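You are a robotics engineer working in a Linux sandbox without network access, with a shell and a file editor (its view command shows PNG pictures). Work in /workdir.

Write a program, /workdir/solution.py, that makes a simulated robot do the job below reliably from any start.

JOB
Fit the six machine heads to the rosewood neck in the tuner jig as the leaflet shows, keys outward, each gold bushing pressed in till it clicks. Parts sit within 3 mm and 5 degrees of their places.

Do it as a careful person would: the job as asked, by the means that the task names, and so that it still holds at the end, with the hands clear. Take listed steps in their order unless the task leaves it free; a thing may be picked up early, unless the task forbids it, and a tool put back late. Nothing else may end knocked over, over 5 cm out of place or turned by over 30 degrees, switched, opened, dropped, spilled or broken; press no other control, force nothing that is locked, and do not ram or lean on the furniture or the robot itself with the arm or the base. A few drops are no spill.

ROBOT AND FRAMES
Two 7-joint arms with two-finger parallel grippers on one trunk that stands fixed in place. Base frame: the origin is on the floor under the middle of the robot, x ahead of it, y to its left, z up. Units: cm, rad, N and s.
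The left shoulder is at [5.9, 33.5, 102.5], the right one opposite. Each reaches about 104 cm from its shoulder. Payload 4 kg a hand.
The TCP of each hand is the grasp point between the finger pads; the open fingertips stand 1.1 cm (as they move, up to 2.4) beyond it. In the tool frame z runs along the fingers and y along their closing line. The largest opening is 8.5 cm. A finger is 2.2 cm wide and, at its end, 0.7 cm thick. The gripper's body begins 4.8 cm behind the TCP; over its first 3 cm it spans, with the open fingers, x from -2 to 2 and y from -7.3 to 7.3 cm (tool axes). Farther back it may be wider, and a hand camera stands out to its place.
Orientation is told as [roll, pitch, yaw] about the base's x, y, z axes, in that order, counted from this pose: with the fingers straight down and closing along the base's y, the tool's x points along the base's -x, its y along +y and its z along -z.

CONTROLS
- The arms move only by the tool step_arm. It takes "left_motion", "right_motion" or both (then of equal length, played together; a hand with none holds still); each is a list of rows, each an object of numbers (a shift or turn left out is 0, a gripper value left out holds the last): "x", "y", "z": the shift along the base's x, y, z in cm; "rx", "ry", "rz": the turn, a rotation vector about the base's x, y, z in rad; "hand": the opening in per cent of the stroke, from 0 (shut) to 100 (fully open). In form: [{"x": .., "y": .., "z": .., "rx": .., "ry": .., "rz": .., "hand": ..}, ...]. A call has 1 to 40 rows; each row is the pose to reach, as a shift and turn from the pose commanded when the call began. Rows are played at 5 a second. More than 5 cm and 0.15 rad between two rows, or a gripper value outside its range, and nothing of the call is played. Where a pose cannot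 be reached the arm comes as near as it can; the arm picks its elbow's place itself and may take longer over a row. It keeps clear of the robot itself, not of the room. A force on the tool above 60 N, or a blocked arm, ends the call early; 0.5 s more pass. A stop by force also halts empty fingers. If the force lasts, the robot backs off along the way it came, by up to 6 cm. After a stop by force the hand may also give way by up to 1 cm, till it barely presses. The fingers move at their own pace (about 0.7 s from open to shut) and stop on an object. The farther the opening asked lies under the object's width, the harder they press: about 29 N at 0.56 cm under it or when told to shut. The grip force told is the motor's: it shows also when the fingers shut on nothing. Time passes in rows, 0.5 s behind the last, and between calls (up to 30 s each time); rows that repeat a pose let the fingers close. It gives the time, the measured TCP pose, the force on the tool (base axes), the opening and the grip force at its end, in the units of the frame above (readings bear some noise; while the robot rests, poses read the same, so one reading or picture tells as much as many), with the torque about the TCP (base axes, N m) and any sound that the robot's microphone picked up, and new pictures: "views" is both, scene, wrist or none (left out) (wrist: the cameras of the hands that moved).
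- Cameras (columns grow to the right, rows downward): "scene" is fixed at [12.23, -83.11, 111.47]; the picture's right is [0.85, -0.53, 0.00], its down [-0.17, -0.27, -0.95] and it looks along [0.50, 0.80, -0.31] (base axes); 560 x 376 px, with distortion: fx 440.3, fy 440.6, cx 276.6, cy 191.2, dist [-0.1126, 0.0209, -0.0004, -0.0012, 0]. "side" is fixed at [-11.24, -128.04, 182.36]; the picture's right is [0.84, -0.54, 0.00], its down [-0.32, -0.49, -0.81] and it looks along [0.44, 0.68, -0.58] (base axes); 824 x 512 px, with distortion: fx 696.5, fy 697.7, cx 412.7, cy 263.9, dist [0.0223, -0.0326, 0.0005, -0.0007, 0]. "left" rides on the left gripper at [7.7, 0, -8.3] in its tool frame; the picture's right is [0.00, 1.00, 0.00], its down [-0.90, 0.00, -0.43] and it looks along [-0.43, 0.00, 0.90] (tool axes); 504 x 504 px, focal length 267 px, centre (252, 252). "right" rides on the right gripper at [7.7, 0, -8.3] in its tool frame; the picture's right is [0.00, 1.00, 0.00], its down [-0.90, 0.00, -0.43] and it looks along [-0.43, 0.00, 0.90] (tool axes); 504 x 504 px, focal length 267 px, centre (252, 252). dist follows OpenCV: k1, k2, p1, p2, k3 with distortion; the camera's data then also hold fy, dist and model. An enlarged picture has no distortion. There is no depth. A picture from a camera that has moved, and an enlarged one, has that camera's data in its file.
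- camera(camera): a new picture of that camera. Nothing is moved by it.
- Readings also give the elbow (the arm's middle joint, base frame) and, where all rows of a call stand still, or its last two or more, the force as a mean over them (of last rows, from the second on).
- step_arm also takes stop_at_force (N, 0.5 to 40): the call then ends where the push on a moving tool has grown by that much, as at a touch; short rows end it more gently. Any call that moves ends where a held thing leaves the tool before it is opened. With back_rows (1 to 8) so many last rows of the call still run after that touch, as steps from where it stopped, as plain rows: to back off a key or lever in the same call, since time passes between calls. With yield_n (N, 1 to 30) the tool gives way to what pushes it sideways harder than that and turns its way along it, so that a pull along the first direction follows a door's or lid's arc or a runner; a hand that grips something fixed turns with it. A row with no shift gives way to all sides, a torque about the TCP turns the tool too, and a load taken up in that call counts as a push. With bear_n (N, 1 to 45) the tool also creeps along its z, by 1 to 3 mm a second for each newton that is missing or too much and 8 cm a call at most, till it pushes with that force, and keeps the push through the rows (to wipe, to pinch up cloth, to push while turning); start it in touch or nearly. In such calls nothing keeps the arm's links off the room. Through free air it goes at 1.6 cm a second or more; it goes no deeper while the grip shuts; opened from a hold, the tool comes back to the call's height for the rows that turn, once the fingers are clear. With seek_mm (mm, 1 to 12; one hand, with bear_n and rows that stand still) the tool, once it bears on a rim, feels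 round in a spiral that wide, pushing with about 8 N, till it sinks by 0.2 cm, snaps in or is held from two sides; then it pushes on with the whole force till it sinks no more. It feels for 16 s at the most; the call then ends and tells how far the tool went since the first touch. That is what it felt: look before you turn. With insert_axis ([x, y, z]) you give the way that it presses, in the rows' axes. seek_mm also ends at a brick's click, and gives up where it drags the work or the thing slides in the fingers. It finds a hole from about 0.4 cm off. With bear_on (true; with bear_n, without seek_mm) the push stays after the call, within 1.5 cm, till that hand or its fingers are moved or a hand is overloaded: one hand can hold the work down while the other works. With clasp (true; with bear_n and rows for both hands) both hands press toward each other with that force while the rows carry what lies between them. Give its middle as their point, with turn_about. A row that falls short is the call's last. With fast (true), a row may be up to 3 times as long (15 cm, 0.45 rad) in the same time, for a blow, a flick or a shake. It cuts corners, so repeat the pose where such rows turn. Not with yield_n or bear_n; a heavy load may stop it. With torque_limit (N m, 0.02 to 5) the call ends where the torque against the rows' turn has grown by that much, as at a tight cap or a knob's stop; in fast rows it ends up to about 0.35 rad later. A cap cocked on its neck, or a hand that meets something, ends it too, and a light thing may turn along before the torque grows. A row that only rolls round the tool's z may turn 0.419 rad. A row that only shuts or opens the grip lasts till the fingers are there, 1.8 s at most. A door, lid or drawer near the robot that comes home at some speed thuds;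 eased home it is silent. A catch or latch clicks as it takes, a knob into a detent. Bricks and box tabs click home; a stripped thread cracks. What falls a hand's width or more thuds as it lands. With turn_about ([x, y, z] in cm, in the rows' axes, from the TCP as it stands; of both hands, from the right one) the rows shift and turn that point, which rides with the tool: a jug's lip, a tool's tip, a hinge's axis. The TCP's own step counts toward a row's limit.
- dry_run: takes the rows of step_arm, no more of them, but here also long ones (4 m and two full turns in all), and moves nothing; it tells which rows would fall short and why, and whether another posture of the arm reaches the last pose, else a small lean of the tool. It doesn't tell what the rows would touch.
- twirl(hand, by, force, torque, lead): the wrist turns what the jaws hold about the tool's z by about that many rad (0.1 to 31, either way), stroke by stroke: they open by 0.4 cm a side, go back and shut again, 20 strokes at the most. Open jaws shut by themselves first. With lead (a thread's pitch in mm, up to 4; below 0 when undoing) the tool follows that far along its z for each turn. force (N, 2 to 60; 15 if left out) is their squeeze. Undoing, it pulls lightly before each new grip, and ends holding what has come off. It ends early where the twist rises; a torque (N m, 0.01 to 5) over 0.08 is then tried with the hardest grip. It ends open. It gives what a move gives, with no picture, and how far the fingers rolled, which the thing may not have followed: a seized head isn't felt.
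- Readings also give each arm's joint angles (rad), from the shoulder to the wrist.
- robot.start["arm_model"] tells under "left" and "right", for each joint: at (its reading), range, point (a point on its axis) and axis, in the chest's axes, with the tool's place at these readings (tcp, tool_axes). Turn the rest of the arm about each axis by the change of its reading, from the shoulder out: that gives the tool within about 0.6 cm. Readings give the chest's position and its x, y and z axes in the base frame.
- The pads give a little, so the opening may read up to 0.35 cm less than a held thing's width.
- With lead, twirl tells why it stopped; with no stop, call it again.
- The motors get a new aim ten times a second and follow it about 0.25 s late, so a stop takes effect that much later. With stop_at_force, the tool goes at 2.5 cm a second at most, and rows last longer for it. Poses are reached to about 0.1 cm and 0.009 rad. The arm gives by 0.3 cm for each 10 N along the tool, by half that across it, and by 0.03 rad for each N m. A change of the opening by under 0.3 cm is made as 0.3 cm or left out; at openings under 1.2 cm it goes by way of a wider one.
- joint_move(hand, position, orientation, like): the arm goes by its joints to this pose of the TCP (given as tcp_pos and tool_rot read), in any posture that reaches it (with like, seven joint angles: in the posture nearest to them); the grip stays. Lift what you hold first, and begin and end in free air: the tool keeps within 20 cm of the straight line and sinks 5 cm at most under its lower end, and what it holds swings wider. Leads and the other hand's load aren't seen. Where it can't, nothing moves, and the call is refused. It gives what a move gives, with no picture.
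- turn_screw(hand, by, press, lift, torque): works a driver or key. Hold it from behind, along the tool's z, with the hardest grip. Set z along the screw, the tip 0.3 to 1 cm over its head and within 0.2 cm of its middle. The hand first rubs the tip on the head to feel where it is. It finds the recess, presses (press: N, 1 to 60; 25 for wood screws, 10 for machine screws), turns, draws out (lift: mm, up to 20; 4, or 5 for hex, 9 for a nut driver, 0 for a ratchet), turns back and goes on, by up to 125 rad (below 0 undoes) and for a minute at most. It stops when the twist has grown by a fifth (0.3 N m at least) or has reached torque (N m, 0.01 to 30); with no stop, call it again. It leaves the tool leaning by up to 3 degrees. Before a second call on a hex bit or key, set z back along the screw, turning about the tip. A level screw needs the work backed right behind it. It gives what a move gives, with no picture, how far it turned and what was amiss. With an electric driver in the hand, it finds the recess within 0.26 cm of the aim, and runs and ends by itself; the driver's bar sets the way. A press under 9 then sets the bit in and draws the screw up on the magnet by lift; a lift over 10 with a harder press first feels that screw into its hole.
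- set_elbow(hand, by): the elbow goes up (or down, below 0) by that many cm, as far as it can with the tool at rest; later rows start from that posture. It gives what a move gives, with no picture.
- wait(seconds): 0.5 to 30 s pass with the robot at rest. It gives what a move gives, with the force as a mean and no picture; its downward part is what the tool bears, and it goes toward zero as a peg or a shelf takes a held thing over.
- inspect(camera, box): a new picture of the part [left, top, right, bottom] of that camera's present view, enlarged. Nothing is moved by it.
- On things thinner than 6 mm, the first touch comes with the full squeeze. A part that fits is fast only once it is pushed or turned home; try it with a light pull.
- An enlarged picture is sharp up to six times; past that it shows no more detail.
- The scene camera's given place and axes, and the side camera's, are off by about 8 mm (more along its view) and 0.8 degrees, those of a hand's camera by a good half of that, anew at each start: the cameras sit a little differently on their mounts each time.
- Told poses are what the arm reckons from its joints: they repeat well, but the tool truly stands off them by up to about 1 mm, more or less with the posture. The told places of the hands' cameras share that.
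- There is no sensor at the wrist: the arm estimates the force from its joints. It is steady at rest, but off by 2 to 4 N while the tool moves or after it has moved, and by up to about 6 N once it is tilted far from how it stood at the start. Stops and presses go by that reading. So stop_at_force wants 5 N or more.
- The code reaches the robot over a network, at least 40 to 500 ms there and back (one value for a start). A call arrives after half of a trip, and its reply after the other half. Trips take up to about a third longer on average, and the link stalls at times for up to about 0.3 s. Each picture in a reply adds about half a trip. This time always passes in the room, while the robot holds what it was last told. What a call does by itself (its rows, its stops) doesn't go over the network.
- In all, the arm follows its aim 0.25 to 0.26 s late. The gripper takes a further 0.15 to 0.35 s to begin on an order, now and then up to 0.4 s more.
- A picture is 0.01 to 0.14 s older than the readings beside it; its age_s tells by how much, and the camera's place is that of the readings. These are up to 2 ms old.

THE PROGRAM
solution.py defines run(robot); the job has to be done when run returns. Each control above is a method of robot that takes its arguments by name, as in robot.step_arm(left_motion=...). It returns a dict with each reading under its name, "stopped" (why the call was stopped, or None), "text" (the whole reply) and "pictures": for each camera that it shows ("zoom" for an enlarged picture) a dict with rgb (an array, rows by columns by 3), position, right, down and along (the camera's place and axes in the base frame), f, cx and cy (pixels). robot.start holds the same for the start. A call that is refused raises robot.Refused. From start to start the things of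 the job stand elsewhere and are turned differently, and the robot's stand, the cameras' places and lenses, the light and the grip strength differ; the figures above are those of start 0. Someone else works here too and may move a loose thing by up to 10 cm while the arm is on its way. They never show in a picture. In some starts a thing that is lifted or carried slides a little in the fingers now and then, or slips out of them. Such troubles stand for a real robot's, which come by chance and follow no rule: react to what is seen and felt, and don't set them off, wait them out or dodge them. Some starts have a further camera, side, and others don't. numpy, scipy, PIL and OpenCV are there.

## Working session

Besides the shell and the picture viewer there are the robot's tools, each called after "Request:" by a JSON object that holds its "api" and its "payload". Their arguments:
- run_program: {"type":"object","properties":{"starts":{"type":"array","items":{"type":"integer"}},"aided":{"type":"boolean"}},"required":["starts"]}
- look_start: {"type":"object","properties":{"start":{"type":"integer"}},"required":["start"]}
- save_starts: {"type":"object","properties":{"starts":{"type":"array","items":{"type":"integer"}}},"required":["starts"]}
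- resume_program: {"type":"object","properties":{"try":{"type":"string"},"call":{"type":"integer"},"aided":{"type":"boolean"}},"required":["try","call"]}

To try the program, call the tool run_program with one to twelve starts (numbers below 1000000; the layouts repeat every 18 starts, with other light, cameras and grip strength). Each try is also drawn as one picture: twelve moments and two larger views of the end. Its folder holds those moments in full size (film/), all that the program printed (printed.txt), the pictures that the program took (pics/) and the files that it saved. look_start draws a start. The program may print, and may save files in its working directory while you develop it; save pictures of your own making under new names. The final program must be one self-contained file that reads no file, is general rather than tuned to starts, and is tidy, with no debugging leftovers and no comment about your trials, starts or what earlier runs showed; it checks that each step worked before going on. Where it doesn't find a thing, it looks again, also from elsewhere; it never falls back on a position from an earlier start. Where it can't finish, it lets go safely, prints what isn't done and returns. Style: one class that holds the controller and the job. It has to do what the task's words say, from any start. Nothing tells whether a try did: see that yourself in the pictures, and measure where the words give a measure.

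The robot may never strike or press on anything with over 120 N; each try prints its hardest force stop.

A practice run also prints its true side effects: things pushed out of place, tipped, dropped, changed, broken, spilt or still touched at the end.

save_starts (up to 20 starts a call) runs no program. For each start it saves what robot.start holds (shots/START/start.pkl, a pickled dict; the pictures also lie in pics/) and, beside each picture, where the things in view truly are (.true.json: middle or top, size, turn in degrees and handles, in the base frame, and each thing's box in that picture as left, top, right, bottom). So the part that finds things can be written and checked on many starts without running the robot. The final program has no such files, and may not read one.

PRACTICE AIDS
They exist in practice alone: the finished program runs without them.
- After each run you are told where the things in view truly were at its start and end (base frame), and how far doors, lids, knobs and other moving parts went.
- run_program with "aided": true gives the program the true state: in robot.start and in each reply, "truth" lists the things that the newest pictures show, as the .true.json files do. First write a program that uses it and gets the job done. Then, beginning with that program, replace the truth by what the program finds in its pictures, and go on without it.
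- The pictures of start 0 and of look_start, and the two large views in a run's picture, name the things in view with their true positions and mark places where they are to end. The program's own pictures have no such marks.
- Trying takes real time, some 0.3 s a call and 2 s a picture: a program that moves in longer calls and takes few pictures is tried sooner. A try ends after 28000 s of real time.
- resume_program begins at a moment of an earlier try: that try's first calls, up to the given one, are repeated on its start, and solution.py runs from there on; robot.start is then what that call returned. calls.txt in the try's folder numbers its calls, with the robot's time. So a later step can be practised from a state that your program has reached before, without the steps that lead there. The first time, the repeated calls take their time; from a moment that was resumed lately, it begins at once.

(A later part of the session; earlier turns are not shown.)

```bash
            neck, _ = find_flat(NECK_LOOK, views, (x - 8, y), 20, [self.table], yaws)
            self.neck, _ = fit(NECK, neck, views, 0.5, SLIDING)
        middle, span = (x, y + 16), (24, 32)
        self.loose = []
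        if not self.neck_laid:
            covers = [(HEAD["solids"], self.head_place(seat)) for seat in self.seated]
            covers.append((NECK["solids"], self.neck))
            views = [hiding(view, covers, 0.25) for view in views]
            heads = heads_in(views, middle, span, self.table, len(SEATS) - len(self.seated))
            self.loose = [(HEAD, pose) for pose, share in heads if share > 0.4]
            log("heads", [(place(pose, HEAD["middle"]).round(1), round(tilt_of(pose) / DEG), round(share, 2)) for pose, share in heads])  #DBG
            covers = [(HEAD["solids"], pose) for _, pose in self.loose]
        elif self.surveys % 2:
            covers = [(POST["solids"], self.head_place(seat)) for seat in self.seated]
            covers += [(BUSHING["solids"], raised(self.head_place(seat), ON_NECK))
                       for seat in self.pressed]
        else:
            covers = [(NECK["solids"], self.neck)]
            covers += [(HEAD["solids"], self.head_place(seat)) for seat in self.seated]
        views = [hiding(view, covers, 0.25) for view in views]
        count = len(SEATS) - len(self.pressed) + 2 * (thing is BUSHING)
        spots = landmarks(BUSHING, views, middle, span, self.table, count)
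        log("bushings", [(spot.round(1), round(score, 2)) for spot, score in spots], "board", self.board[:3, 3], "neck", self.neck[:3, 3])  #DBG
        self.loose += [(BUSHING, flat(spot - 1.3 * UP, 0)) for spot, _ in spots]

    def examine(self, thing, pose):
        """The exact pose of the part that is expected here, from close views."""
        middle = place(pose, thing["middle"])
        views = self.look_round(middle, 5.5 if thing is HEAD else 4.0)
        if thing is HEAD:
            found = [fit(HEAD, pose, views, 0.5)]
            if found[0][1] < 0.7:
                covers = [(HEAD["solids"], self.head_place(seat)) for seat in self.seated]
                covers += [(other["solids"], at) for other, at in self.loose]
                views = [hiding(view, covers, 0.1) for view in views]
                found += heads_in(views, middle, 4.0, self.table, 1)
        else:
            found = [bushing_at(views, spot, self.table)
                     for spot, _ in landmarks(BUSHING, views, middle, 1.5, self.table, 1)]
        pose, share = best_of(thing, found, self.table)
        log("examined", thing["name"], pose[:3, 3], tilt_of(pose) / DEG, yaw_of(pose) / DEG, share)  #DBG
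        if share < 0.58:
            raise RuntimeError(f"a {thing['name']} is not where it was")
        return levelled(pose) if tilt_of(pose) < 3 * DEG else pose

    def examine_held(self, view):
        """Measure how the held part sits in the fingers, in which it may have slid."""
        thing, in_tool = self.held
        if abs(self.opening(LEFT) - thing["width"]) > 0.3:
            raise RuntimeError(f"the {thing['name']} has left the fingers")
        pose, pivot = view["tool"] @ in_tool, np.mean(thing["span"]) * UP
        slack = (0.3, 0.3, 0.1, 0.04, 0.04, 0.15)
        found = fit(thing, pose, [view], 0.4, slack, pivot)
        if found[1] < 0.65:
            starts = [raised(turned(pose, turn * view["tool"][:3, 1], place(pose, pivot)), -drop)
                      for turn in (-0.25, 0, 0.25) for drop in (0, 0.4, 0.8)]
            fits = [fit(thing, start, [view], 0.8, slack, pivot) for start in starts]
            found = max([found] + [(at, share - 0.05) for at, share in fits],
                        key=lambda each: each[1])
        log("held", place(inverse(view["tool"]), place(found[0], pivot)), place(found[0], pivot) - place(pose, pivot), turn_between(pose, found[0]) / DEG, found[1])  #DBG
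        if found[1] < 0.4:
            raise RuntimeError(f"the {thing['name']} sits badly in the fingers")
        self.held = (thing, inverse(view["tool"]) @ found[0])
        return found[0]

    # ------------------------------------------------------------ handling the small parts

    def scene(self):
        things = [(JIG, self.jig), (NECK, self.neck), (BOARD, self.board)] + self.loose
        things += [(HEAD, self.head_place(seat)) for seat in self.seated]
        return things + [(BUSHING, raised(self.head_place(seat), ON_NECK)) for seat in self.pressed]

    def free_spot(self):
        """The place on the board with the most room round it, within easy reach."""
        level = self.board[2, 3]
        bare = np.abs(height_map(self.scene(), self.table) - level) < 0.05
        room = cv2.distanceTransform(bare.astype(np.uint8), cv2.DIST_L2, 5) * MAP_CELL
        spots = np.argwhere(room > 0.5)[:, ::-1] * MAP_CELL + MAP_CORNER
        liked = place(self.board, (-7, -2, 0))[:2]
        scores = np.minimum(room[room > 0.5], 6) - 0.1 * np.linalg.norm(spots - liked, axis=1)
        return np.r_[spots[np.argmax(scores)], level]

    def plan(self, thing, pose):
        """A grip, where to take the part with it, and the seat if that is its final place.

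        A part that cannot go straight to its place is first stood, or else laid, on the board.
        """
        if thing is HEAD:
            seats = sorted(set(range(len(SEATS))) - self.seated)
            places = [(self.head_place(seat), 1.0 * (SEATS[seat][0] < 0)) for seat in seats]
        else:
            seats = [min(self.seated - self.pressed)] * 24
            places = [(self.head_place(seats[0]) @ flat((ON_NECK + 0.3) * UP, spin), 0.0)
                      for spin in np.arange(24) * 15 * DEG]
        spot = self.free_spot()
        heights = height_map(self.scene(), self.table)
        clutter = height_map([(CLUTTER, self.board)], self.table)
        maps = widened(heights, 0.25), np.maximum(widened(heights, 0.7), clutter)
        stages = [places, upright_rests(thing, spot)]
        if tilt_of(pose) > 55 * DEG:
            stages.append(lying_rests(thing, pose, spot))
        options = [(cost + 4 * stage, grip, targets[index][0], None if stage else seats[index])
                   for stage, targets in enumerate(stages)
                   for cost, grip, index in grip_options(thing, pose, targets, maps)[:8]]
        for cost, grip, target, seat in sorted(options, key=lambda option: option[0]):
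            start, end = pose @ grip, target @ grip
            log("plan", round(cost, 2), seat, start[:3, 3], attitude(LEFT, start)[2] / DEG, lean_of(start) / DEG, "->", end[:3, 3], attitude(LEFT, end)[2] / DEG, lean_of(end) / DEG, looseness(thing, grip[None]), tilt_of(target) / DEG)  #DBG
            if self.in_reach(LEFT, self.route(self.aim[LEFT], start) + self.route(start, end)):
                return grip, target, seat
        raise RuntimeError(f"there is no way to grip a {thing['name']}")

    def pick(self, thing, pose, grip):
        """Check from just above that the part is still there, and take it."""
        opening, tool = opening_for(thing), pose @ grip
        lowest = place(tool, gripper_skin(thing["width"], opening))[:, 2].min()
        self.travel(LEFT, raised(tool, max(self.table + 6.2 - lowest, 2)), opening)
        view = self.look(place(pose, thing["middle"]), 4.5)
        moved, share = fit(thing, pose, [view], 0.5, (0.5, 0.5, 0.02, 0.005, 0.005, 0.05))
        log("hover", moved[:3, 3] - pose[:3, 3], share)  #DBG
        if share < 0.45:
            raise RuntimeError(f"a {thing['name']} has been moved")
        tool = frame((moved @ grip)[:3, 3] - tool[:3, 3]) @ tool if thing is HEAD \
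            else frame(moved[:3, 3] - pose[:3, 3]) @ tool
        self.shift(LEFT, tool)
        if abs(self.set_opening(LEFT, 0) - thing["width"]) > 0.22:
            raise RuntimeError(f"the fingers did not close on a {thing['name']}")
        in_tool = inverse(self.tool(LEFT)) @ moved
        off_middle = place(in_tool, np.mean(thing["span"]) * UP)[1]
        self.held = (thing, frame((0, -off_middle, 0)) @ in_tool)

    def tool_for(self, target):
        """The tool's pose that has the held part at the target; a bushing may have any spin."""
        thing, in_tool = self.held
        return target @ inverse(in_tool)

    def release(self, height=3.0):
        thing, self.held = self.held[0], None
        self.set_opening(LEFT, opening_for(thing))
        self.move(LEFT, [raised(self.aim[LEFT], height)], step=1.0)

    def set_down(self, target):
        """Put the held part at rest on the board."""
        thing = self.held[0]
        self.travel(LEFT, raised(self.tool_for(target), 5))
        self.examine_held(self.look(place(raised(target, 5), thing["middle"]), 4.5))
        self.shift(LEFT, raised(self.tool_for(target), 1))
        self.move(LEFT, [self.tool_for(target)], step=0.2, touch=6)
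        self.release()
        self.loose.insert(0, (thing, target))

    def seat_head(self, seat):
        """Lower the held head into its pocket, and let go only when it is on the floor."""
        self.travel(LEFT, self.tool_for(raised(self.head_place(seat), 4.5)))
        for attempt in range(8):
            self.shift(LEFT, self.tool_for(raised(self.head_place(seat), 1.4)))
            view = self.look(self.head_place(seat)[:3, 3], 6.5)
            self.examine_held(view)
            if not self.refit_jig([self.without_held(view)]):
                self.locate_jig()
                self.travel(LEFT, self.tool_for(raised(self.head_place(seat), 4.5)))
                continue
            target = self.head_place(seat)
            goal = self.tool_for(frame(probing(attempt)) @ target)
            self.move(LEFT, [raised(goal, 0.9), raised(goal, -0.1)], step=0.25, touch=10,
                      bearing_on=True)
            height = self.tool(LEFT)[2, 3] - goal[2, 3]
            log("seat", attempt, self.tool(LEFT)[:3, 3] - goal[:3, 3])  #DBG
            if height < 0.22:
                head = self.examine_held(self.look(target[:3, 3], 6.5))
                log("seated", head[:3, 3] - target[:3, 3], turn_between(target, head) / DEG)  #DBG
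                if distance(head, target) < 0.3 and tilt_of(head) < 5 * DEG:
                    self.release()
                    self.seated.add(seat)
                    return
        raise RuntimeError("a machine head does not go into its pocket")

    def thread_bushing(self, seat, spin):
        """Lower the held bushing over its post, and let go only when it is well down."""
        post = self.head_place(seat)

        def over(height, offset=(0, 0, 0)):
            return self.tool_for(flat(post[:3, 3] + height * UP + offset, spin))

        aside = -1.7 * unit(over(0)[:3, 0] * (1, 1, 0))
        self.travel(LEFT, over(POST_TOP + 1.5, aside))
        for attempt in range(8):
            self.shift(LEFT, over(POST_TOP + 0.6, aside))
            view = self.look(place(post, POST_TOP * UP), 5.0)
            self.examine_held(view)
            post = self.measure_post(self.without_held(view), seat)
            offset = probing(attempt)
            goal = over(POST_TOP - 0.55, offset)
            self.move(LEFT, [over(POST_TOP + 0.4, offset), goal], step=0.25, touch=10,
                      bearing_on=True)
            log("thread", attempt, self.tool(LEFT)[:3, 3] - goal[:3, 3])  #DBG
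            if self.tool(LEFT)[2, 3] - goal[2, 3] < 0.25:
                goal = over(ON_NECK + 0.3, offset)
                self.move(LEFT, [goal], step=0.3, touch=8, bearing_on=True)
                log("threaded", self.tool(LEFT)[:3, 3] - goal[:3, 3])  #DBG
                if self.tool(LEFT)[2, 3] - goal[2, 3] < 0.5:
                    self.release(2.5)
                    return
            self.move(LEFT, [over(POST_TOP + 0.6, offset)], step=1.0)
        raise RuntimeError("a bushing does not go onto its post")

    def measure_post(self, view, seat):
        """Where the post stands: first the neck by its free holes, then the post's own tip."""
        covers = [(BUSHING["solids"], raised(self.head_place(other), ON_NECK))
                  for other in self.pressed]
        view = hiding(view, covers)
        start = self.head_place(seat)
        post, share = fit(POST, start, [view], 0.35, (0.3, 0.3, 0.02, 0.002, 0.002, 0.002))
        log("post", post[:3, 3] - start[:3, 3], share)  #DBG
        if share < 0.4:
            raise RuntimeError("a post is not where it was")
        return post

    def press_bushing(self, seat):
        """Press the bushing on this post home, with the fingertips astride the post."""
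        start = raised(self.head_place(seat), ON_NECK)
        top = place(start, BUSHING_TOP * UP)
        heading = bearing(LEFT, top)
        tools = np.array([with_corner_at(tool_pose(top, heading, lean), 0.9, top)
                          for lean in np.arange(10, 36, 2.5) * DEG])
        tool = tools[np.argmin(strain(LEFT, tools) + lean_of(tools))]
        inward = -flat(top, heading)[:3, 0]
        for force in (28, 34, 40):
            self.shift(LEFT, raised(tool, 2.0), 2.6)
            bushing, share = fit(BUSHING, start, [self.look(top, 4.0)], 0.4,
                                 (0.3, 0.3, 0.1, 0.005, 0.005, 0.005))
            log("on post", bushing[:3, 3] - start[:3, 3], share)  #DBG
            if share < 0.5:
                raise RuntimeError("a bushing is not on its post")
            tool = with_corner_at(tool, 0.9, np.r_[bushing[:2, 3], top[2]])
            self.shift(LEFT, raised(tool, 0.4), 1.6)
            self.set_opening(LEFT, 0.9)
            self.move(LEFT, [frame(0.9 * inward - 5 * UP) @ tool], step=0.15, touch=force,
                      bearing_on=True)
            clicked = any(word in self.reading["text"] for word in ("snap", "click"))
            self.move(LEFT, [raised(tool, 0.6)], step=0.5)
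            if clicked:
                self.move(LEFT, [raised(tool, 3.0)], 1.6, step=1.0)
                self.pressed.add(seat)
                return
        raise RuntimeError("a bushing does not click")

    def free_hand(self):
        """After trouble: put down what the left hand still holds, and take it up and away."""
        if self.held and self.opening(LEFT) > 0.3:
            thing, in_tool = self.held
            target = resting(thing, self.tool(LEFT) @ in_tool, self.free_spot())
            self.move(LEFT, self.route(self.aim[LEFT], raised(self.tool_for(target), 4)), step=2.5)
            self.move(LEFT, [self.tool_for(target)], step=0.3, touch=6)
        self.held = None
        self.set_opening(LEFT, max(self.opening(LEFT), 1.6) + 0.8)
        self.park(LEFT)

    def bring(self, thing):
        """Take the next loose part of this kind one step nearer to its place."""
        if not any(other is thing for other, _ in self.loose):
            self.survey(thing)
        ours = [index for index, (other, _) in enumerate(self.loose) if other is thing]
        if not ours:
            raise RuntimeError(f"no loose {thing['name']} was found")
        index = min(ours, key=lambda index: tilt_of(self.loose[index][1]) > 15 * DEG)
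        pose = self.examine(thing, self.loose.pop(index)[1])
        grip, target, seat = self.plan(thing, pose)
        self.pick(thing, pose, grip)
        if seat is None:
            self.set_down(target)
        elif thing is HEAD:
            self.seat_head(seat)
        else:
            self.thread_bushing(seat, yaw_of(target))
            self.press_bushing(seat)

    def persist(self, done, step, tries):
        """Repeat the step till done() holds, starting afresh after each trouble."""
        for _ in range(tries):
            if done():
                return
            try:
                step()
            except (RuntimeError, self.robot.Refused) as trouble:
                print("Trying again:", trouble)
                log("TROUBLE", trouble)  #DBG
                self.free_hand()
                self.loose = []
        if not done():
            raise RuntimeError("too many tries failed")

    # ------------------------------------------------------------ the leaflet's steps

    def check_heads(self):
        """Look which pockets hold a head as they should."""
        views = self.locate_jig()
        self.seated = set()
        for seat in range(len(SEATS)):
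            target = self.head_place(seat)
            head, share = fit(HEAD, target, views, 0.4)
            turn = np.linalg.norm(turn_between(target, head))
            log("check", seat, head[:3, 3] - target[:3, 3], turn_between(target, head) / DEG, share)  #DBG
            if share > 0.55 and distance(head, target) < 0.3 and turn < 7 * DEG:
                self.seated.add(seat)

    def seat_next_head(self):
        self.bring(HEAD)
        if len(self.seated) == len(SEATS):
            self.check_heads()

    def take_neck(self):
        """Grip the neck at its balance point with the right hand and lift it over the posts."""
        holes = place(self.neck, HEADSTOCK * UP)
        watch = viewpoint(holes, -np.pi / 2, height=22)
        self.measure_neck(self.look_from(watch, holes, 9.0), SLIDING)
        balance = np.array([0, NECK_BALANCE, 0.4])
        grips = [with_corner_at(tool_pose(balance, np.pi / 2, lean), NECK_WIDTH,
                                balance + (0, np.sign(lean) * 0.6, 0))
                 for lean in np.array([15, 25, 5, -15]) * DEG]
        laid = raised(self.jig, BODY_HEIGHT)
        grip = min(grips, key=lambda grip: max(strain(RIGHT, np.array([self.neck, laid]) @ grip)
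                                               .max(), 0.3))
        self.travel(RIGHT, raised(self.neck @ grip, 5), 7.2)
        self.measure_neck(self.look(holes, 9.0), SLIDING)
        self.shift(RIGHT, self.neck @ grip)
        if abs(self.set_opening(RIGHT, 0) - NECK_WIDTH) > 0.4:
            raise RuntimeError("the fingers did not close on the neck")
        in_tool = inverse(self.tool(RIGHT)) @ self.neck
        rise = self.jig[2, 3] + POST_TOP + 1.5 - self.neck[2, 3]
        if not self.move(RIGHT, [raised(self.aim[RIGHT], rise)], step=1.0):
            raise RuntimeError("the neck could not be lifted")
        return in_tool

    def measure_neck(self, view, slack, start=None):
        start = self.neck if start is None else start
        neck, share = fit(NECK, start, [view], 0.7, slack, (0, NECK_BALANCE, 0))
        log("neck", neck[:3, 3], neck[:3, 3] - start[:3, 3], turn_between(start, neck) / DEG, share)  #DBG
        if share < 0.5:
            raise RuntimeError("the neck is not where it should be")
        self.neck = neck

    def lay_neck(self):
        """Lower the neck over the six posts and into the cradle."""
        in_tool = self.take_neck()
        tips = place(self.jig, POST_TOP * UP)
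        view = self.look_from(viewpoint(tips, -np.pi / 2, height=20), tips, 8.5)
        if not self.refit_jig([view]):
            raise RuntimeError("the jig is not where it was")
        posts = [self.measure_post(view, seat)[:3, 3] for seat in range(len(SEATS))]
        astray = np.array(posts) - place(self.jig, SEATS)
        target = frame((astray.max(0) + astray.min(0)) * (0.5, 0.5, 0)) @ self.jig
        in_grip = (0.3, 0.4, 0.15, 0.03, 0.004, 0.02)

        def lower_to(height, **options):
            nonlocal in_tool
            if not self.move(RIGHT, [raised(target, height) @ inverse(in_tool)], **options):
                log("neck stopped")  #DBG
            if abs(self.opening(RIGHT) - NECK_WIDTH) > 0.5:
                raise RuntimeError("the neck has left the fingers")
            self.measure_neck(self.look(tips, 8.5), in_grip, self.tool(RIGHT) @ in_tool)
            return self.neck[2, 3] - target[2, 3] - height

        for _ in range(5):
            for height in (POST_TOP + 1.5, POST_TOP + 0.6):
                lower_to(height, step=1.5)
                in_tool = inverse(self.tool(RIGHT)) @ self.neck
            if lower_to(POST_TOP - 1.0, step=0.3, touch=10, bearing_on=True) > 0.5:
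                continue
            if lower_to(BODY_HEIGHT, step=0.3, touch=10, bearing_on=True) < 0.4:
                break
        else:
            raise RuntimeError("the neck does not go over the posts")
        self.set_opening(RIGHT, 7.2)
        self.move(RIGHT, [raised(self.aim[RIGHT], 6)], step=1.0)
        self.measure_neck(self.look(tips, 8.5), in_grip, raised(target, BODY_HEIGHT))
        self.park(RIGHT)
        self.neck_laid = True

    def work(self):
        for hand in (RIGHT, LEFT):
            self.park(hand)
        self.calibrate()
        self.survey(HEAD)
        self.persist(lambda: len(self.seated) == len(SEATS), self.seat_next_head, 24)
        self.lay_neck()
        self.persist(lambda: len(self.pressed) == len(SEATS), lambda: self.bring(BUSHING), 24)
        self.park(LEFT)


def probing(attempt):
    """No offset for the first two attempts at a fit, then small ones all round."""
    angle = 2.4 * attempt
    return 0.09 * (attempt > 1) * np.array([np.cos(angle), np.sin(angle), 0])


def run(robot):
    TunerFitter(robot).work()
E
python3 - <<'E'
s=open('/workdir/src/a_geometry.py').read()
s=s.replace('''

# ---------------------------------------------------------------- the gripper''','''
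# Beyond the board lie things that are not looked at, and the hand had better not lean over them.
CLUTTER = {"solids": np.array([[0, 26, 4, 25, 11, 5, 0]])}


# ---------------------------------------------------------------- the gripper''',1)
open('/workdir/src/a_geometry.py','w').write(s)
E
cat > build.py <<'E'
import sys,re
dev=len(sys.argv)<2
s=''.join(open('/workdir/src/'+f).read() for f in('a_geometry.py','b_vision.py','c_planning.py','d_job.py'))
if dev:
    s+=open('/workdir/src/z_dev.py').read()
    open('/workdir/devsol.py','w').write(s)
else:
    s=''.join(l for l in s.splitlines(True) if '#DBG' not in l)
open('/workdir/solution.py','w').write(s)
print(len(s.splitlines()),'lines')
E
cat > src/z_dev.py <<'E'

import sys; sys.path.insert(0,'/workdir')
import rec, traceback
np.set_printoptions(precision=2,suppress=True,linewidth=250,legacy='1.25')
LOG={'f':None,'robot':None}
def log(*a):
    r=LOG['robot']
    def f(x):
        if isinstance(x,(float,np.floating)): return '%.2f'%x
        return str(x)
    print('[%d]'%r.i,*map(f,a),file=LOG['f'],flush=True)
_run=run
def run(robot):
    robot=rec.Rec(robot); LOG['f']=open('log.txt','w'); LOG['robot']=robot
    try: _run(robot)
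    except Exception: log(traceback.format_exc()); print(traceback.format_exc()[-400:])
E
python3 - <<'E'
s=open('/workdir/rec.py').read()
s=s.replace("s._r=robot; s.start","s.i=0; s._r=robot; s.start").replace("r=getattr(s._r,n)(**kw); s._put(n,kw,r); return r","""s.i+=1
            try: r=getattr(s._r,n)(**kw)
            except s.Refused as e: s._put(n,kw,{'refused':str(e)}); raise
            s._put(n,kw,r); return r""")
s=s.replace("            return s.calls[s.i][2]","            if 'refused' in s.calls[s.i][2]: raise s.Refused(s.calls[s.i][2]['refused'])\n            return s.calls[s.i][2]")
open('/workdir/rec.py','w').write(s)
E
python3 build.py
cat > t8.py <<'E'
exec(open('/workdir/devsol.py').read())
import pickle,time
from data import loadv
res=pickle.load(open('/tmp/cal.pkl','rb'))
class R: i=0
LOG['robot']=R; LOG['f']=sys.stdout
for s in map(int,sys.argv[1:]):
    tr,o=loadv(s); mount,jig,neck,board=res[s]
    sv=[make_view(p,mount,tool,op) for n,p,tool,op in o if n in('survey',)]
    J=TunerFitter.__new__(TunerFitter); J.jig=jig; J.neck=neck; J.board=board; J.table=jig[2,3]-JIG_BASE; J.seated=set(); J.pressed=set(); J.held=None; J.aim={LEFT:PARKED[LEFT]}; J.in_reach=lambda *a:True
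    J.loose=[(HEAD,p) for p,_ in heads_in(sv,(67,board[1,3]-3),(20,17),J.table,6)]
    for t in tr:
        if t['name']=='gold bushing': J.loose.append((BUSHING,frame(t['centre'],(t['tilt']*DEG,0,0))@frame((0,0,-.7))))
    for k in range(22):
        if not J.loose: break
        thing,pose=J.loose.pop(0); t0=time.time()
        if thing is BUSHING: J.neck=raised(jig,1.3); J.seated=set(range(6))
        print(s,thing['name'][:4],round(tilt_of(pose)/DEG),end=' ')
        try: grip,target,seat=J.plan(thing,pose)
        except RuntimeError as e: print(e); continue
        if time.time()-t0>4: print('   slow',time.time()-t0)
        if seat is None: J.loose.insert(0,(thing,target if tilt_of(target)<1 or thing is HEAD else resting(thing,turned(target,-unit(swing_of(target[:3,2]))*(tilt_of(target)-np.pi/2),target[:3,3]),J.free_spot())))
        elif thing is HEAD: J.seated.add(seat)
        else: J.pressed.add(seat)
E
time python3 t8.py 1 3 6
```

```text
1400 lines
1 mach 0 [0] plan 0.56 2 [61.52 15.52 79.36] -24.36 14.82 -> [75.67  0.9  79.69] -30.24 15.00 [0.52] 0.00
1 mach 0 [0] plan 1.14 1 [59.91 26.09 79.42] 80.67 22.73 -> [75.36 -2.67 79.71] -60.24 22.50 [0.76] 0.00
1 mach 1 [0] plan 0.97 0 [55.78 21.03 79.39] -56.61 22.08 -> [75.35 -6.67 79.71] -60.24 22.50 [0.76] 0.00
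1 mach 1 [0] plan 1.56 3 [54.04 13.17 79.41] -0.51 15.26 -> [70.62 -7.1  79.69] -45.24 15.00 [0.52] 0.00
1 mach 46 [0] plan 2.28 4 [63.52  8.35 78.15] -45.75 -16.25 -> [70.59 -2.53 79.71] -90.24 30.00 [0.67] 0.00
1 mach 24 [0] plan 2.86 5 [51.83 28.64 79.08] 26.81 29.22 -> [70.43  0.91 79.61] 14.76 7.50 [0.56] 0.00
1 bush 0 [0] plan 3.08 0 [71.64 23.11 78.14] -60.00 22.50 -> [75.46 -7.   80.96] -30.24 22.50 [1.82] 0.00
1 bush 0 [0] plan 2.86 1 [73.16 26.2  77.96] 0.00 15.00 -> [75.64 -3.1  80.78] -30.24 15.00 [0.92] 0.00
1 bush 0 [0] plan 2.71 2 [72.76 15.28 77.96] -15.00 15.00 -> [75.66  0.9  80.78] -30.24 15.00 [0.92] 0.00
1 bush 0 [0] plan 2.73 3 [81.04 29.44 77.96] 45.00 15.00 -> [70.63 -7.08 80.78] -30.24 15.00 [0.92] 0.00
1 bush 0 [0] plan 3.29 4 [81.06 20.48 77.96] -15.00 15.00 -> [70.64 -3.08 80.78] -30.24 15.00 [0.92] 0.00
1 bush 0 [0] plan 3.04 5 [82.68 11.63 78.14] -15.00 22.50 -> [70.5   1.02 80.96] -30.24 22.50 [1.82] 0.00
3 mach 1 [0] plan 0.80 2 [61.07 23.27 79.28] 34.04 15.90 -> [75.43 -4.25 79.64] -30.47 15.00 [0.52] 0.00
3 mach 2 [0] plan 1.08 1 [73.27 10.6  79.31] -78.01 29.71 -> [74.82 -8.21 79.67] -0.47 30.00 [0.67] 0.00
3 mach 1 [0] plan 0.98 0 [63.87 15.75 79.33] -37.38 29.64 -> [ 74.86 -11.95  79.67] -30.47 30.00 [0.67] 0.00
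3 mach 1 [0] plan 2.54 5 [55.7   9.59 79.35] 103.70 16.11 -> [70.39 -4.24 79.64] -75.47 15.00 [0.52] 0.00
3 mach 1 [0] plan 2.77 4 [55.72 15.6  79.31] 107.82 15.99 -> [70.36 -8.24 79.64] -75.47 15.00 [0.52] 0.00
3 mach 1 [0] plan 3.08 3 [62.82  7.96 79.33] -144.85 22.21 -> [ 69.87 -12.29  79.67] 14.53 22.50 [0.76] 0.00
3 bush 0 [0] plan 3.22 0 [77.68  8.13 78.14] -15.00 22.50 -> [ 75.2  -12.15  80.92] -30.47 22.50 [1.82] 0.00
3 bush 0 [0] plan 3.04 1 [76.48 19.23 78.14] -15.00 22.50 -> [75.23 -8.15 80.92] -30.47 22.50 [1.82] 0.00
3 bush 0 [0] plan 2.94 2 [69.86 10.28 77.96] -15.00 15.00 -> [75.43 -4.25 80.74] -30.47 15.00 [0.92] 0.00
3 bush 0 [0] plan 3.04 3 [82.38 14.63 78.14] -15.00 22.50 -> [ 70.2  -12.11  80.92] -30.47 22.50 [1.82] 0.00
3 bush 0 [0] plan 2.71 4 [71.66 23.1  77.96] -0.00 15.00 -> [70.39 -8.2  80.74] -30.47 15.00 [0.92] 0.00
3 bush 180 there is no way to grip a bushing
6 mach 1 [0] plan 0.58 2 [56.07 20.47 79.29] -40.76 14.75 -> [75.56  0.87 79.72] -44.68 15.00 [0.52] 0.00
6 mach 1 [0] plan 0.74 1 [56.1  26.47 79.32] -25.94 14.02 -> [75.59 -3.12 79.72] -29.68 15.00 [0.52] 0.00
6 mach 0 [0] plan 0.84 0 [64.22 26.73 79.39] -17.58 22.62 -> [75.25 -7.   79.8 ] -14.68 22.50 [0.76] 0.00
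6 mach 1 [0] plan 1.56 3 [59.87 14.59 79.29] -37.21 13.93 -> [70.61 -7.16 79.72] -44.68 15.00 [0.52] 0.00
6 mach 1 [0] plan 1.64 5 [72.59 18.59 79.36] -62.15 14.62 -> [70.57  0.93 79.72] 30.32 15.00 [0.52] 0.00
6 mach 88 [0] plan 9.12 None [47.6  11.8  76.75] -165.96 -42.88 -> [60.2  20.22 79.2 ] -90.00 45.00 [2.17] 0.00
6 mach 0 [0] plan 2.29 4 [60.2  18.67 79.25] 90.00 15.00 -> [70.53 -3.18 79.72] -89.68 15.00 [0.52] 0.00
6 bush 0 [0] plan 3.04 0 [68.58 22.63 78.14] -15.00 22.50 -> [75.44 -7.02 80.99] -29.68 22.50 [1.82] 0.00
6 bush 90 [0] plan 9.38 None [58.7   9.12 76.69] 90.00 0.00 -> [61.23 18.6  77.71] -0.00 0.00 [0.4] 90.00
6 bush 90 [0] plan 8.89 None [61.23 18.6  77.66] 0.00 0.00 -> [61.23 18.6  77.71] -0.00 0.00 [0.4] 90.00
6 bush 90 [0] plan 8.89 None [61.23 18.6  77.66] 0.00 0.00 -> [61.23 18.6  77.71] -0.00 0.00 [0.4] 90.00
6 bush 90 [0] plan 8.89 None [61.23 18.6  77.66] 0.00 0.00 -> [61.23 18.6  77.71] -0.00 0.00 [0.4] 90.00
6 bush 90 [0] plan 8.89 None [61.23 18.6  77.66] 0.00 0.00 -> [61.23 18.6  77.71] -0.00 0.00 [0.4] 90.00
6 bush 90 [0] plan 8.89 None [61.23 18.6  77.66] 0.00 0.00 -> [61.23 18.6  77.71] -0.00 0.00 [0.4] 90.00
6 bush 90 [0] plan 8.89 None [61.23 18.6  77.66] 0.00 0.00 -> [61.23 18.6  77.71] -0.00 0.00 [0.4] 90.00
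6 bush 90 [0] plan 8.89 None [61.23 18.6  77.66] 0.00 0.00 -> [61.23 18.6  77.71] -0.00 0.00 [0.4] 90.00
6 bush 90 [0] plan 8.89 None [61.23 18.6  77.66] 0.00 0.00 -> [61.23 18.6  77.71] -0.00 0.00 [0.4] 90.00
6 bush 90 [0] plan 8.89 None [61.23 18.6  77.66] 0.00 0.00 -> [61.23 18.6  77.71] -0.00 0.00 [0.4] 90.00
6 bush 90 [0] plan 8.89 None [61.23 18.6  77.66] 0.00 0.00 -> [61.23 18.6  77.71] -0.00 0.00 [0.4] 90.00
6 bush 90 [0] plan 8.89 None [61.23 18.6  77.66] 0.00 0.00 -> [61.23 18.6  77.71] -0.00 0.00 [0.4] 90.00
6 bush 90 [0] plan 8.89 None [61.23 18.6  77.66] 0.00 0.00 -> [61.23 18.6  77.71] -0.00 0.00 [0.4] 90.00
6 bush 90 [0] plan 8.89 None [61.23 18.6  77.66] 0.00 0.00 -> [61.23 18.6  77.71] -0.00 0.00 [0.4] 90.00
real	1m1.560s
user	1m3.177s
sys	0m2.795s
```

Request:
{"api": "run_program", "payload": {"starts": [4]}}

```text
start 4: the program ran to its end; ended at 796 s after 465 calls; force stops 0; side effects: none; picture: runs/012_start4/film.png
truly, at the start (base frame, cm): tuner jig middle [73.0, -21.5, 76.0], turned -90.0 degrees; rosewood neck middle [56.2, -25.3, 75.3], turned -94.0 degrees; machine head middle [57.5, 26.6, 76.9], turned -86.0 degrees; machine head middle [57.5, 20.6, 76.9], turned -86.0 degrees; machine head middle [57.5, 14.5, 76.9], turned -90.0 degrees; machine head middle [65.5, 12.0, 76.9], turned -11.0 degrees; machine head middle [66.6, 19.0, 76.9], turned 113.0 degrees; machine head middle [58.3, 9.5, 76.0], turned -99.0 degrees; gold bushing middle [71.8, 17.6, 75.6], turned 69.0 degrees; gold bushing middle [78.8, 11.2, 75.6], turned 3.0 degrees; gold bushing middle [72.4, 10.2, 74.7], turned 159.0 degrees; gold bushing middle [82.5, 29.3, 75.6], turned 49.0 degrees; gold bushing middle [72.1, 28.9, 75.6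], turned -2.0 degrees; gold bushing middle [81.0, 14.5, 75.6], turned -180.0 degrees; grey t-shirt middle [66.5, 45.6, 78.1], its own corners (two of the hem, then the upper outer ends) [[52.9, 50.0, 74.2], [66.5, 47.4, 74.1], [57.9, 37.9, 74.3], [59.5, 53.5, 74.1]], the middle of its top edge [80.4, 44.7, 74.9], 13% lying open; tuner board middle [68.5, 20.5, 74.9], turned -90.0 degrees
truly, at the end (base frame, cm): tuner jig middle [73.0, -21.4, 76.0], turned -90.0 degrees; rosewood neck middle [56.2, -25.3, 75.3], turned -94.0 degrees; machine head middle [59.2, 20.7, 76.9], turned -90.0 degrees; machine head middle [77.0, 0.8, 77.4], turned -90.0 degrees; machine head middle [77.0, -3.2, 77.4], turned -90.0 degrees; machine head middle [77.0, -7.2, 77.4], turned -90.0 degrees; machine head middle [64.5, 14.7, 75.9], turned -104.0 degrees; machine head middle [58.3, 9.5, 76.0], turned -99.0 degrees; gold bushing middle [71.8, 17.6, 75.6], turned 69.0 degrees; gold bushing middle [78.8, 11.2, 75.6], turned 3.0 degrees; gold bushing middle [72.4, 10.2, 74.7], turned 159.0 degrees; gold bushing middle [82.5, 29.3, 75.6], turned 49.0 degrees; gold bushing middle [72.1, 28.9, 75.6], turned -2.0 degrees; gold bushing middle [81.0, 14.5, 75.6], turned 180.0 degrees; grey t-shirt middle [66.5, 45.6, 78.1], its own corners (two of the hem, then the upper outer ends) [[52.9, 50.0, 74.2], [66.5, 47.4, 74.1], [57.9, 37.9, 74.3], [59.5, 53.5, 74.1]], the middle of its top edge [80.4, 44.7, 74.9], 13% lying open; tuner board middle [68.5, 20.5, 74.9], turned -90.0 degrees
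Trying again: the left hand was stopped on its way
Trying again: the left hand was stopped on its way
Trying again: the left hand met something
Trying again: the left hand met something
Trying again: the left hand was stopped on its way
in run
    TunerFitter(robot).work()
    ~~~~~~~~~~~~~~~~~~~~~~~^^
  File "solution.py", line 1371, in work
    self.persist(lambda: len(self.seated) == len(SEATS), self.seat_next_head, 24)
    ~~~~~~~~~~~~^^^^^^^^^^^^^^^^^^^^^^^^^^^^^^^^^^^^^^^^^^^^^^^^^^^^^^^^^^^^^^^^^
  File "solution.py", line 1277, in persist
    raise RuntimeError("too many tries failed")
RuntimeError: too many tries failed
```

```bash
cd /workdir; cut -c1-260 runs/012_start4/log.txt | head -90
```

```text
[1] park right [ 37.99 -42.02 105.02] [-0.585, 0.087, -0.332, 1.763, 0.026, 1.3, 2.337]
[2] park left [ 54.93  30.   105.02] [0.049, 0.234, -0.028, 1.623, 0.035, 0.984, -0.091]
[3] move left [ 62.    28.38 101.19] [0.11 0.   0.01] [ 0. -0. -0.] [-1.7, 1.0, -1.5] 8.51 None []
[5] move left [ 62.     8.38 101.19] [ 0.04 -0.01 -0.06] [ 0. -0. -0.] [-2.3, -0.4, 0.4] 8.51 None []
[7] move left [ 62.   -11.62 101.19] [ 0.05  0.   -0.02] [ 0. -0. -0.] [-1.4, 0.7, 0.2] 8.51 None []
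[8] jig [73.25 -3.25 75.  ] 0.96
[9] move left [72.29  0.38 85.08] [-0.04  0.05 -0.  ] [ 0. -0.  0.] [-1.3, -1.8, -0.7] 8.51 None []
[11] move left [72.97  0.33 83.13] [ 0.03 -0.   -0.02] [ 0.  0. -0.] [-1.1, -0.9, -0.1] 8.51 None []
[13] move left [71.06 -2.06 83.61] [ 0.03  0.01 -0.01] [-0. -0. -0.] [0.3, 0.5, 0.3] 8.51 None []
[15] move left [69.75 -4.98 84.24] [-0.02 -0.06 -0.02] [-0. -0.  0.] [0.2, 0.4, 2.0] 8.51 None []
[17] move left [66.73  0.31 82.79] [-0.   -0.05  0.01] [ 0. -0.  0.] [-1.5, 1.2, 1.3] 8.51 None []
[18] calibrated [-0.08 -0.21  0.17] [-0. -0. -0.] [73.04 -3.15 75.38] -0.00 0.03
[19] move left [70.04 -0.77 91.17] [ 0.02 -0.05 -0.03] [-0.  0. -0.] [-3.2, -0.5, -1.5] 8.51 None []
[21] move left [62.04  6.73 91.17] [-0.05  0.06  0.09] [-0. -0.  0.] [-1.7, 1.7, -0.2] 8.51 None []
[23] move left [70.04 14.23 91.17] [-0.02  0.02  0.01] [ 0. -0. -0.] [-0.8, -0.3, -1.1] 8.51 None []
[25] move left [62.04 21.73 91.17] [-0.02 -0.03  0.04] [ 0. -0. -0.] [-3.1, -0.7, -0.6] 8.51 None []
[27] move left [70.04 29.23 91.17] [-0.    0.   -0.05] [ 0.  0. -0.] [-2.3, -1.6, -2.3] 8.51 None []
[29] move left [62.04 36.73 91.17] [ 0.02  0.01 -0.02] [ 0. -0.  0.] [-1.4, -1.8, -1.4] 8.51 None []
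[31] move left [70.04 44.23 91.17] [0.03 0.01 0.02] [ 0.  0. -0.] [-3.1, -1.3, 0.3] 8.51 None []
[32] heads [(array([57.5, 26.7, 76.2]), 1, 0.89), (array([65.6, 12.1, 76.4]), 0, 0.88), (array([57.5, 20.7, 76.3]), 3, 0.88), (array([58.3,  9.6, 75.4]), 1, 0.87), (array([57.5, 14.6, 76.2]), 2, 0.87), (array([66.9, 19.1, 76.3]), 1, 0.86)]
[32] bushings [(array([81.3, 14.6, 76.2]), 0.52), (array([79. , 11.1, 76.2]), 0.43), (array([72. , 17.6, 76.2]), 0.39), (array([82.8, 29.4, 76.2]), 0.38), (array([72.5, 10.9, 75.5]), 0.32), (array([72.3, 28.9, 75.9]), 0.3)] board [68.74 20.59 74.9 ] neck [57.4
[33] move left [55.15 27.66 84.87] [0.05 0.   0.04] [ 0. -0.  0.] [-1.1, 0.3, 2.4] 8.51 None []
[35] move left [51.77 25.65 84.17] [0.03 0.03 0.02] [-0. -0.  0.] [-0.9, 4.0, 1.1] 8.51 None []
[37] move left [54.56 22.23 85.96] [ 0.05 -0.03 -0.01] [-0.  0.  0.] [0.1, -0.3, 3.0] 8.51 None []
[38] examined machine head [56.07 26.62 74.95] 0.83 3.47 0.81
[38] plan 0.59 2 [56.13 26.57 79.31] -41.53 15.00 -> [75.61  0.79 79.74] -45.28 15.00 [0.52] 0.00
[39] dry every row is in reach
[40] move left [56.13 26.57 82.83] [0.02 0.03 0.  ] [ 0. -0. -0.] [-1.3, 0.3, 0.8] 1.85 None []
[41] hover [-0.01 -0.04 -0.  ] 0.87
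[42] move left [56.12 26.53 79.31] [-0.04  0.01  0.01] [ 0. -0. -0.] [-1.9, -0.4, 1.3] 1.85 None []
[43] grip left 0 0.55 None [-2.0, -0.6, 1.7]
[44] move left [75.6   0.8  84.28] [-18.27  24.09   2.19] [0.   0.   0.07] [-3.3, 1.4, 1.1] 0.00 stopped in row 4 (left hand): the held thing left the tool; the commanded pose is now the measured one []
[44] TROUBLE the left hand was stopped on its way
[45] grip left 2.40 2.41 None [-3.4, 1.5, 1.0]
[46] move left [57.33 24.89 97.03] [-0.01  0.   -0.01] [ 0. -0.  0.] [0.4, -1.7, -1.4] 2.41 None []
[47] park left [ 54.94  30.04 104.97] [0.075, 0.236, 0.005, 1.62, 0.023, 0.99, -0.082]
[48] move left [73.04 -8.77 91.17] [-0.62  1.04  0.35] [0.   0.   0.04] [-3.0, -0.6, 0.0] 8.47 None ['left hand out of reach, approached as far as the arm can: row 13 (row 13: joint 4 at its end (1 is at the shoulder); short by 1.3 cm and 0.035 rad)']
[48] TROUBLE the left hand was stopped on its way
[49] grip left 9.27 8.47 None [-3.0, -0.6, 0.2]
[50] move left [72.42 -7.73 97.01] [-0.15  0.12 -3.74] [ 0.   -0.01  0.  ] [-1.7, -0.3, -1.2] 8.47 None ['left hand out of reach, approached as far as the arm can: row 1 (row 1: joint 4 at its end (1 is at the shoulder); short by 1.0 cm and 0.0 rad)']
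[51] park left [ 55.01  30.06 105.05] [0.07, 0.236, 0.003, 1.618, 0.019, 0.99, -0.075]
[52] move left [67.04 -4.77 91.17] [-0.07 -0.08 -0.12] [ 0. -0. -0.] [-0.5, 0.0, -0.1] 8.47 None []
[54] move left [59.04  2.73 91.17] [-0.04 -0.02 -0.03] [ 0. -0. -0.] [-2.3, 1.1, -0.2] 8.47 None []
[56] move left [67.04 10.23 91.17] [ 0.03  0.04 -0.07] [ 0. -0. -0.] [-4.1, -0.9, -0.5] 8.47 None []
[58] move left [59.04 17.73 91.17] [-0.03 -0.01  0.01] [ 0. -0. -0.] [-1.9, -1.0, -0.1] 8.47 None []
[60] move left [67.04 25.23 91.17] [-0.   -0.05 -0.03] [-0.    0.    0.01] [-1.9, -1.4, -0.8] 8.47 None []
[62] move left [59.04 32.73 91.17] [ 0.02 -0.07  0.03] [-0.   -0.    0.01] [-1.6, -1.0, 0.3] 8.47 None []
[64] move left [67.04 40.23 91.17] [-0.04 -0.01 -0.04] [-0. -0.  0.] [-2.5, -0.6, -0.6] 8.47 None []
[65] heads [(array([57.5, 20.7, 76.2]), 1, 0.9), (array([57.5, 14.6, 76.3]), 1, 0.9), (array([66.8, 19.1, 76.3]), 1, 0.88), (array([65.6, 12. , 76.4]), 1, 0.88), (array([57.6, 26.8, 76.2]), 0, 0.88), (array([58.3,  9.6, 75.4]), 1, 0.87)]
[65] bushings [(array([81.3, 14.4, 76.2]), 0.53), (array([79. , 11.1, 76.2]), 0.47), (array([72. , 17.6, 76.2]), 0.42), (array([82.5, 29.4, 76.2]), 0.35), (array([72. , 29.1, 76.9]), 0.33), (array([72.5, 10.6, 75.2]), 0.32)] board [68.7  20.55 74.91] neck [57.
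[66] move left [55.72 23.78 85.23] [0.03 0.05 0.03] [-0. -0. -0.] [-2.1, 1.1, -0.4] 8.47 None []
[68] move left [52.12 22.04 83.91] [ 0.02 -0.03  0.02] [0. 0. 0.] [-0.4, 1.6, 1.0] 8.47 None []
[70] move left [54.49 18.81 85.23] [ 0.03 -0.02 -0.01] [-0.01  0.    0.  ] [-1.4, -1.1, 0.9] 8.47 None []
[71] examined machine head [56.04 20.52 75.08] 0.87 3.29 0.75
[71] plan 0.57 2 [56.09 20.47 79.45] -41.71 15.00 -> [75.61  0.79 79.74] -45.28 15.00 [0.52] 0.00
[72] dry every row is in reach
[73] move left [56.09 20.47 82.83] [-0.   -0.03  0.03] [ 0. -0. -0.] [-0.5, -0.8, 2.3] 1.85 None []
[74] hover [-0.01 -0.02 -0.  ] 0.89
[75] move left [56.09 20.45 79.45] [ 0.01  0.04 -0.01] [ 0. -0. -0.] [-1.3, 1.6, 1.8] 1.85 None []
[76] grip left 0 0.55 None [-1.5, 1.2, 2.1]
[77] move left [75.61  0.79 84.27] [ 0.03 -0.06 -0.01] [-0.   -0.    0.01] [-0.3, -0.7, -1.2] 0.55 None []
[78] move left [75.61  0.79 81.17] [-0.01 -0.01 -0.02] [ 0.  0. -0.] [-0.3, 0.4, 1.4] 0.55 None []
[79] held [-0.43 -0.1   1.44] [ 0.09  0.05 -0.02] [ 0.19  0.76 -1.63] 0.92
[79] refit jig [-0.04 -0.02  0.  ] -0.01 0.98
[80] move left [75.46  0.72 79.69] [ 0.02 -0.03  0.26] [ 0.  0. -0.] [-2.6, 0.6, 5.8] 0.55 None []
[80] seat 0 [ 0.02 -0.03  0.16]
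[81] held [-0.44 -0.15  1.47] [ 0.03  0.03 -0.02] [-0.09  0.76 -0.53] 0.92
[81] seated [0.01 0.01 0.14] [ 0.07  0.81 -0.62]
[82] grip left 1.80 1.81 None [-1.5, 0.1, 2.1]
[83] move left [75.46  0.72 82.69] [ 0.07 -0.01  0.  ] [ 0.  0. -0.] [-0.8, -0.1, 1.4] 1.81 None []
[84] move left [56.06 17.85 85.26] [-0.05 -0.06 -0.  ] [-0.  0. -0.] [-2.6, 0.1, -0.7] 8.51 None []
[86] move left [52.29 16.5  83.94] [ 0.03 -0.01 -0.  ] [0. 0. 0.] [-1.1, 2.8, 1.8] 8.51 None []
[88] move left [54.3  13.04 85.26] [ 0.01 -0.02  0.05] [ 0. -0. -0.] [-0.9, 0.7, 0.7] 8.51 None []
[89] examined machine head [56.12 14.39 75.03] 2.23 -0.32 0.67
[89] plan 0.69 1 [56.18 14.35 79.4 ] -30.32 15.00 -> [75.56 -3.22 79.74] -30.38 15.00 [0.52] 0.01
[90] dry every row is in reach
[91] move left [56.18 14.35 82.83] [ 0.01  0.06 -0.05] [0. 0. 0.] [0.2, -1.7, 1.5] 1.81 None []
[92] hover [ 0.05  0.1  -0.  ] 0.86
[93] move left [56.23 14.46 79.4 ] [ 0.01  0.02 -0.04] [ 0.  0. -0.] [-1.4, 0.5, 2.0] 1.81 None []
[94] grip left 0 0.59 None [-1.6, 0.0, 2.6]
[95] move left [75.58 -3.23 84.24] [-0.01  0.01 -0.06] [ 0.   -0.    0.01] [0.4, -0.3, 1.8] 0.59 None []
[96] move left [75.58 -3.23 81.14] [-0.03 -0.02 -0.01] [ 0. -0. -0.] [-0.2, 0.4, 2.8] 0.59 None []
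[97] held [-0.47 -0.2   1.41] [ 0.1   0.17 -0.02] [-0.7   0.77 -2.4 ] 0.88
[97] refit jig [ 0.15 -0.02  0.  ] -0.00 0.96
[98] move left [75.63 -3.43 79.66] [ 0.05 -0.02  0.27] [-0.01 -0.    0.  ] [-1.9, -0.6, 6.5] 0.59 None []
[98] seat 0 [ 0.05 -0.02  0.17]
[99] held [-0.49 -0.18  1.42] [-0.01 -0.01 -0.02] [ 0.85  0.45 -0.28] 0.95
[99] seated [ 0.02 -0.01  0.15] [ 0.54  0.4  -0.23]
[100] grip left 1.80 1.81 None [-0.1, -0.8, 0.0]
[101] move left [75.63 -3.43 82.66] [0.02 0.02 0.01] [-0.  0.  0.] [-1.6, 0.2, 0.2] 1.81 None []
```

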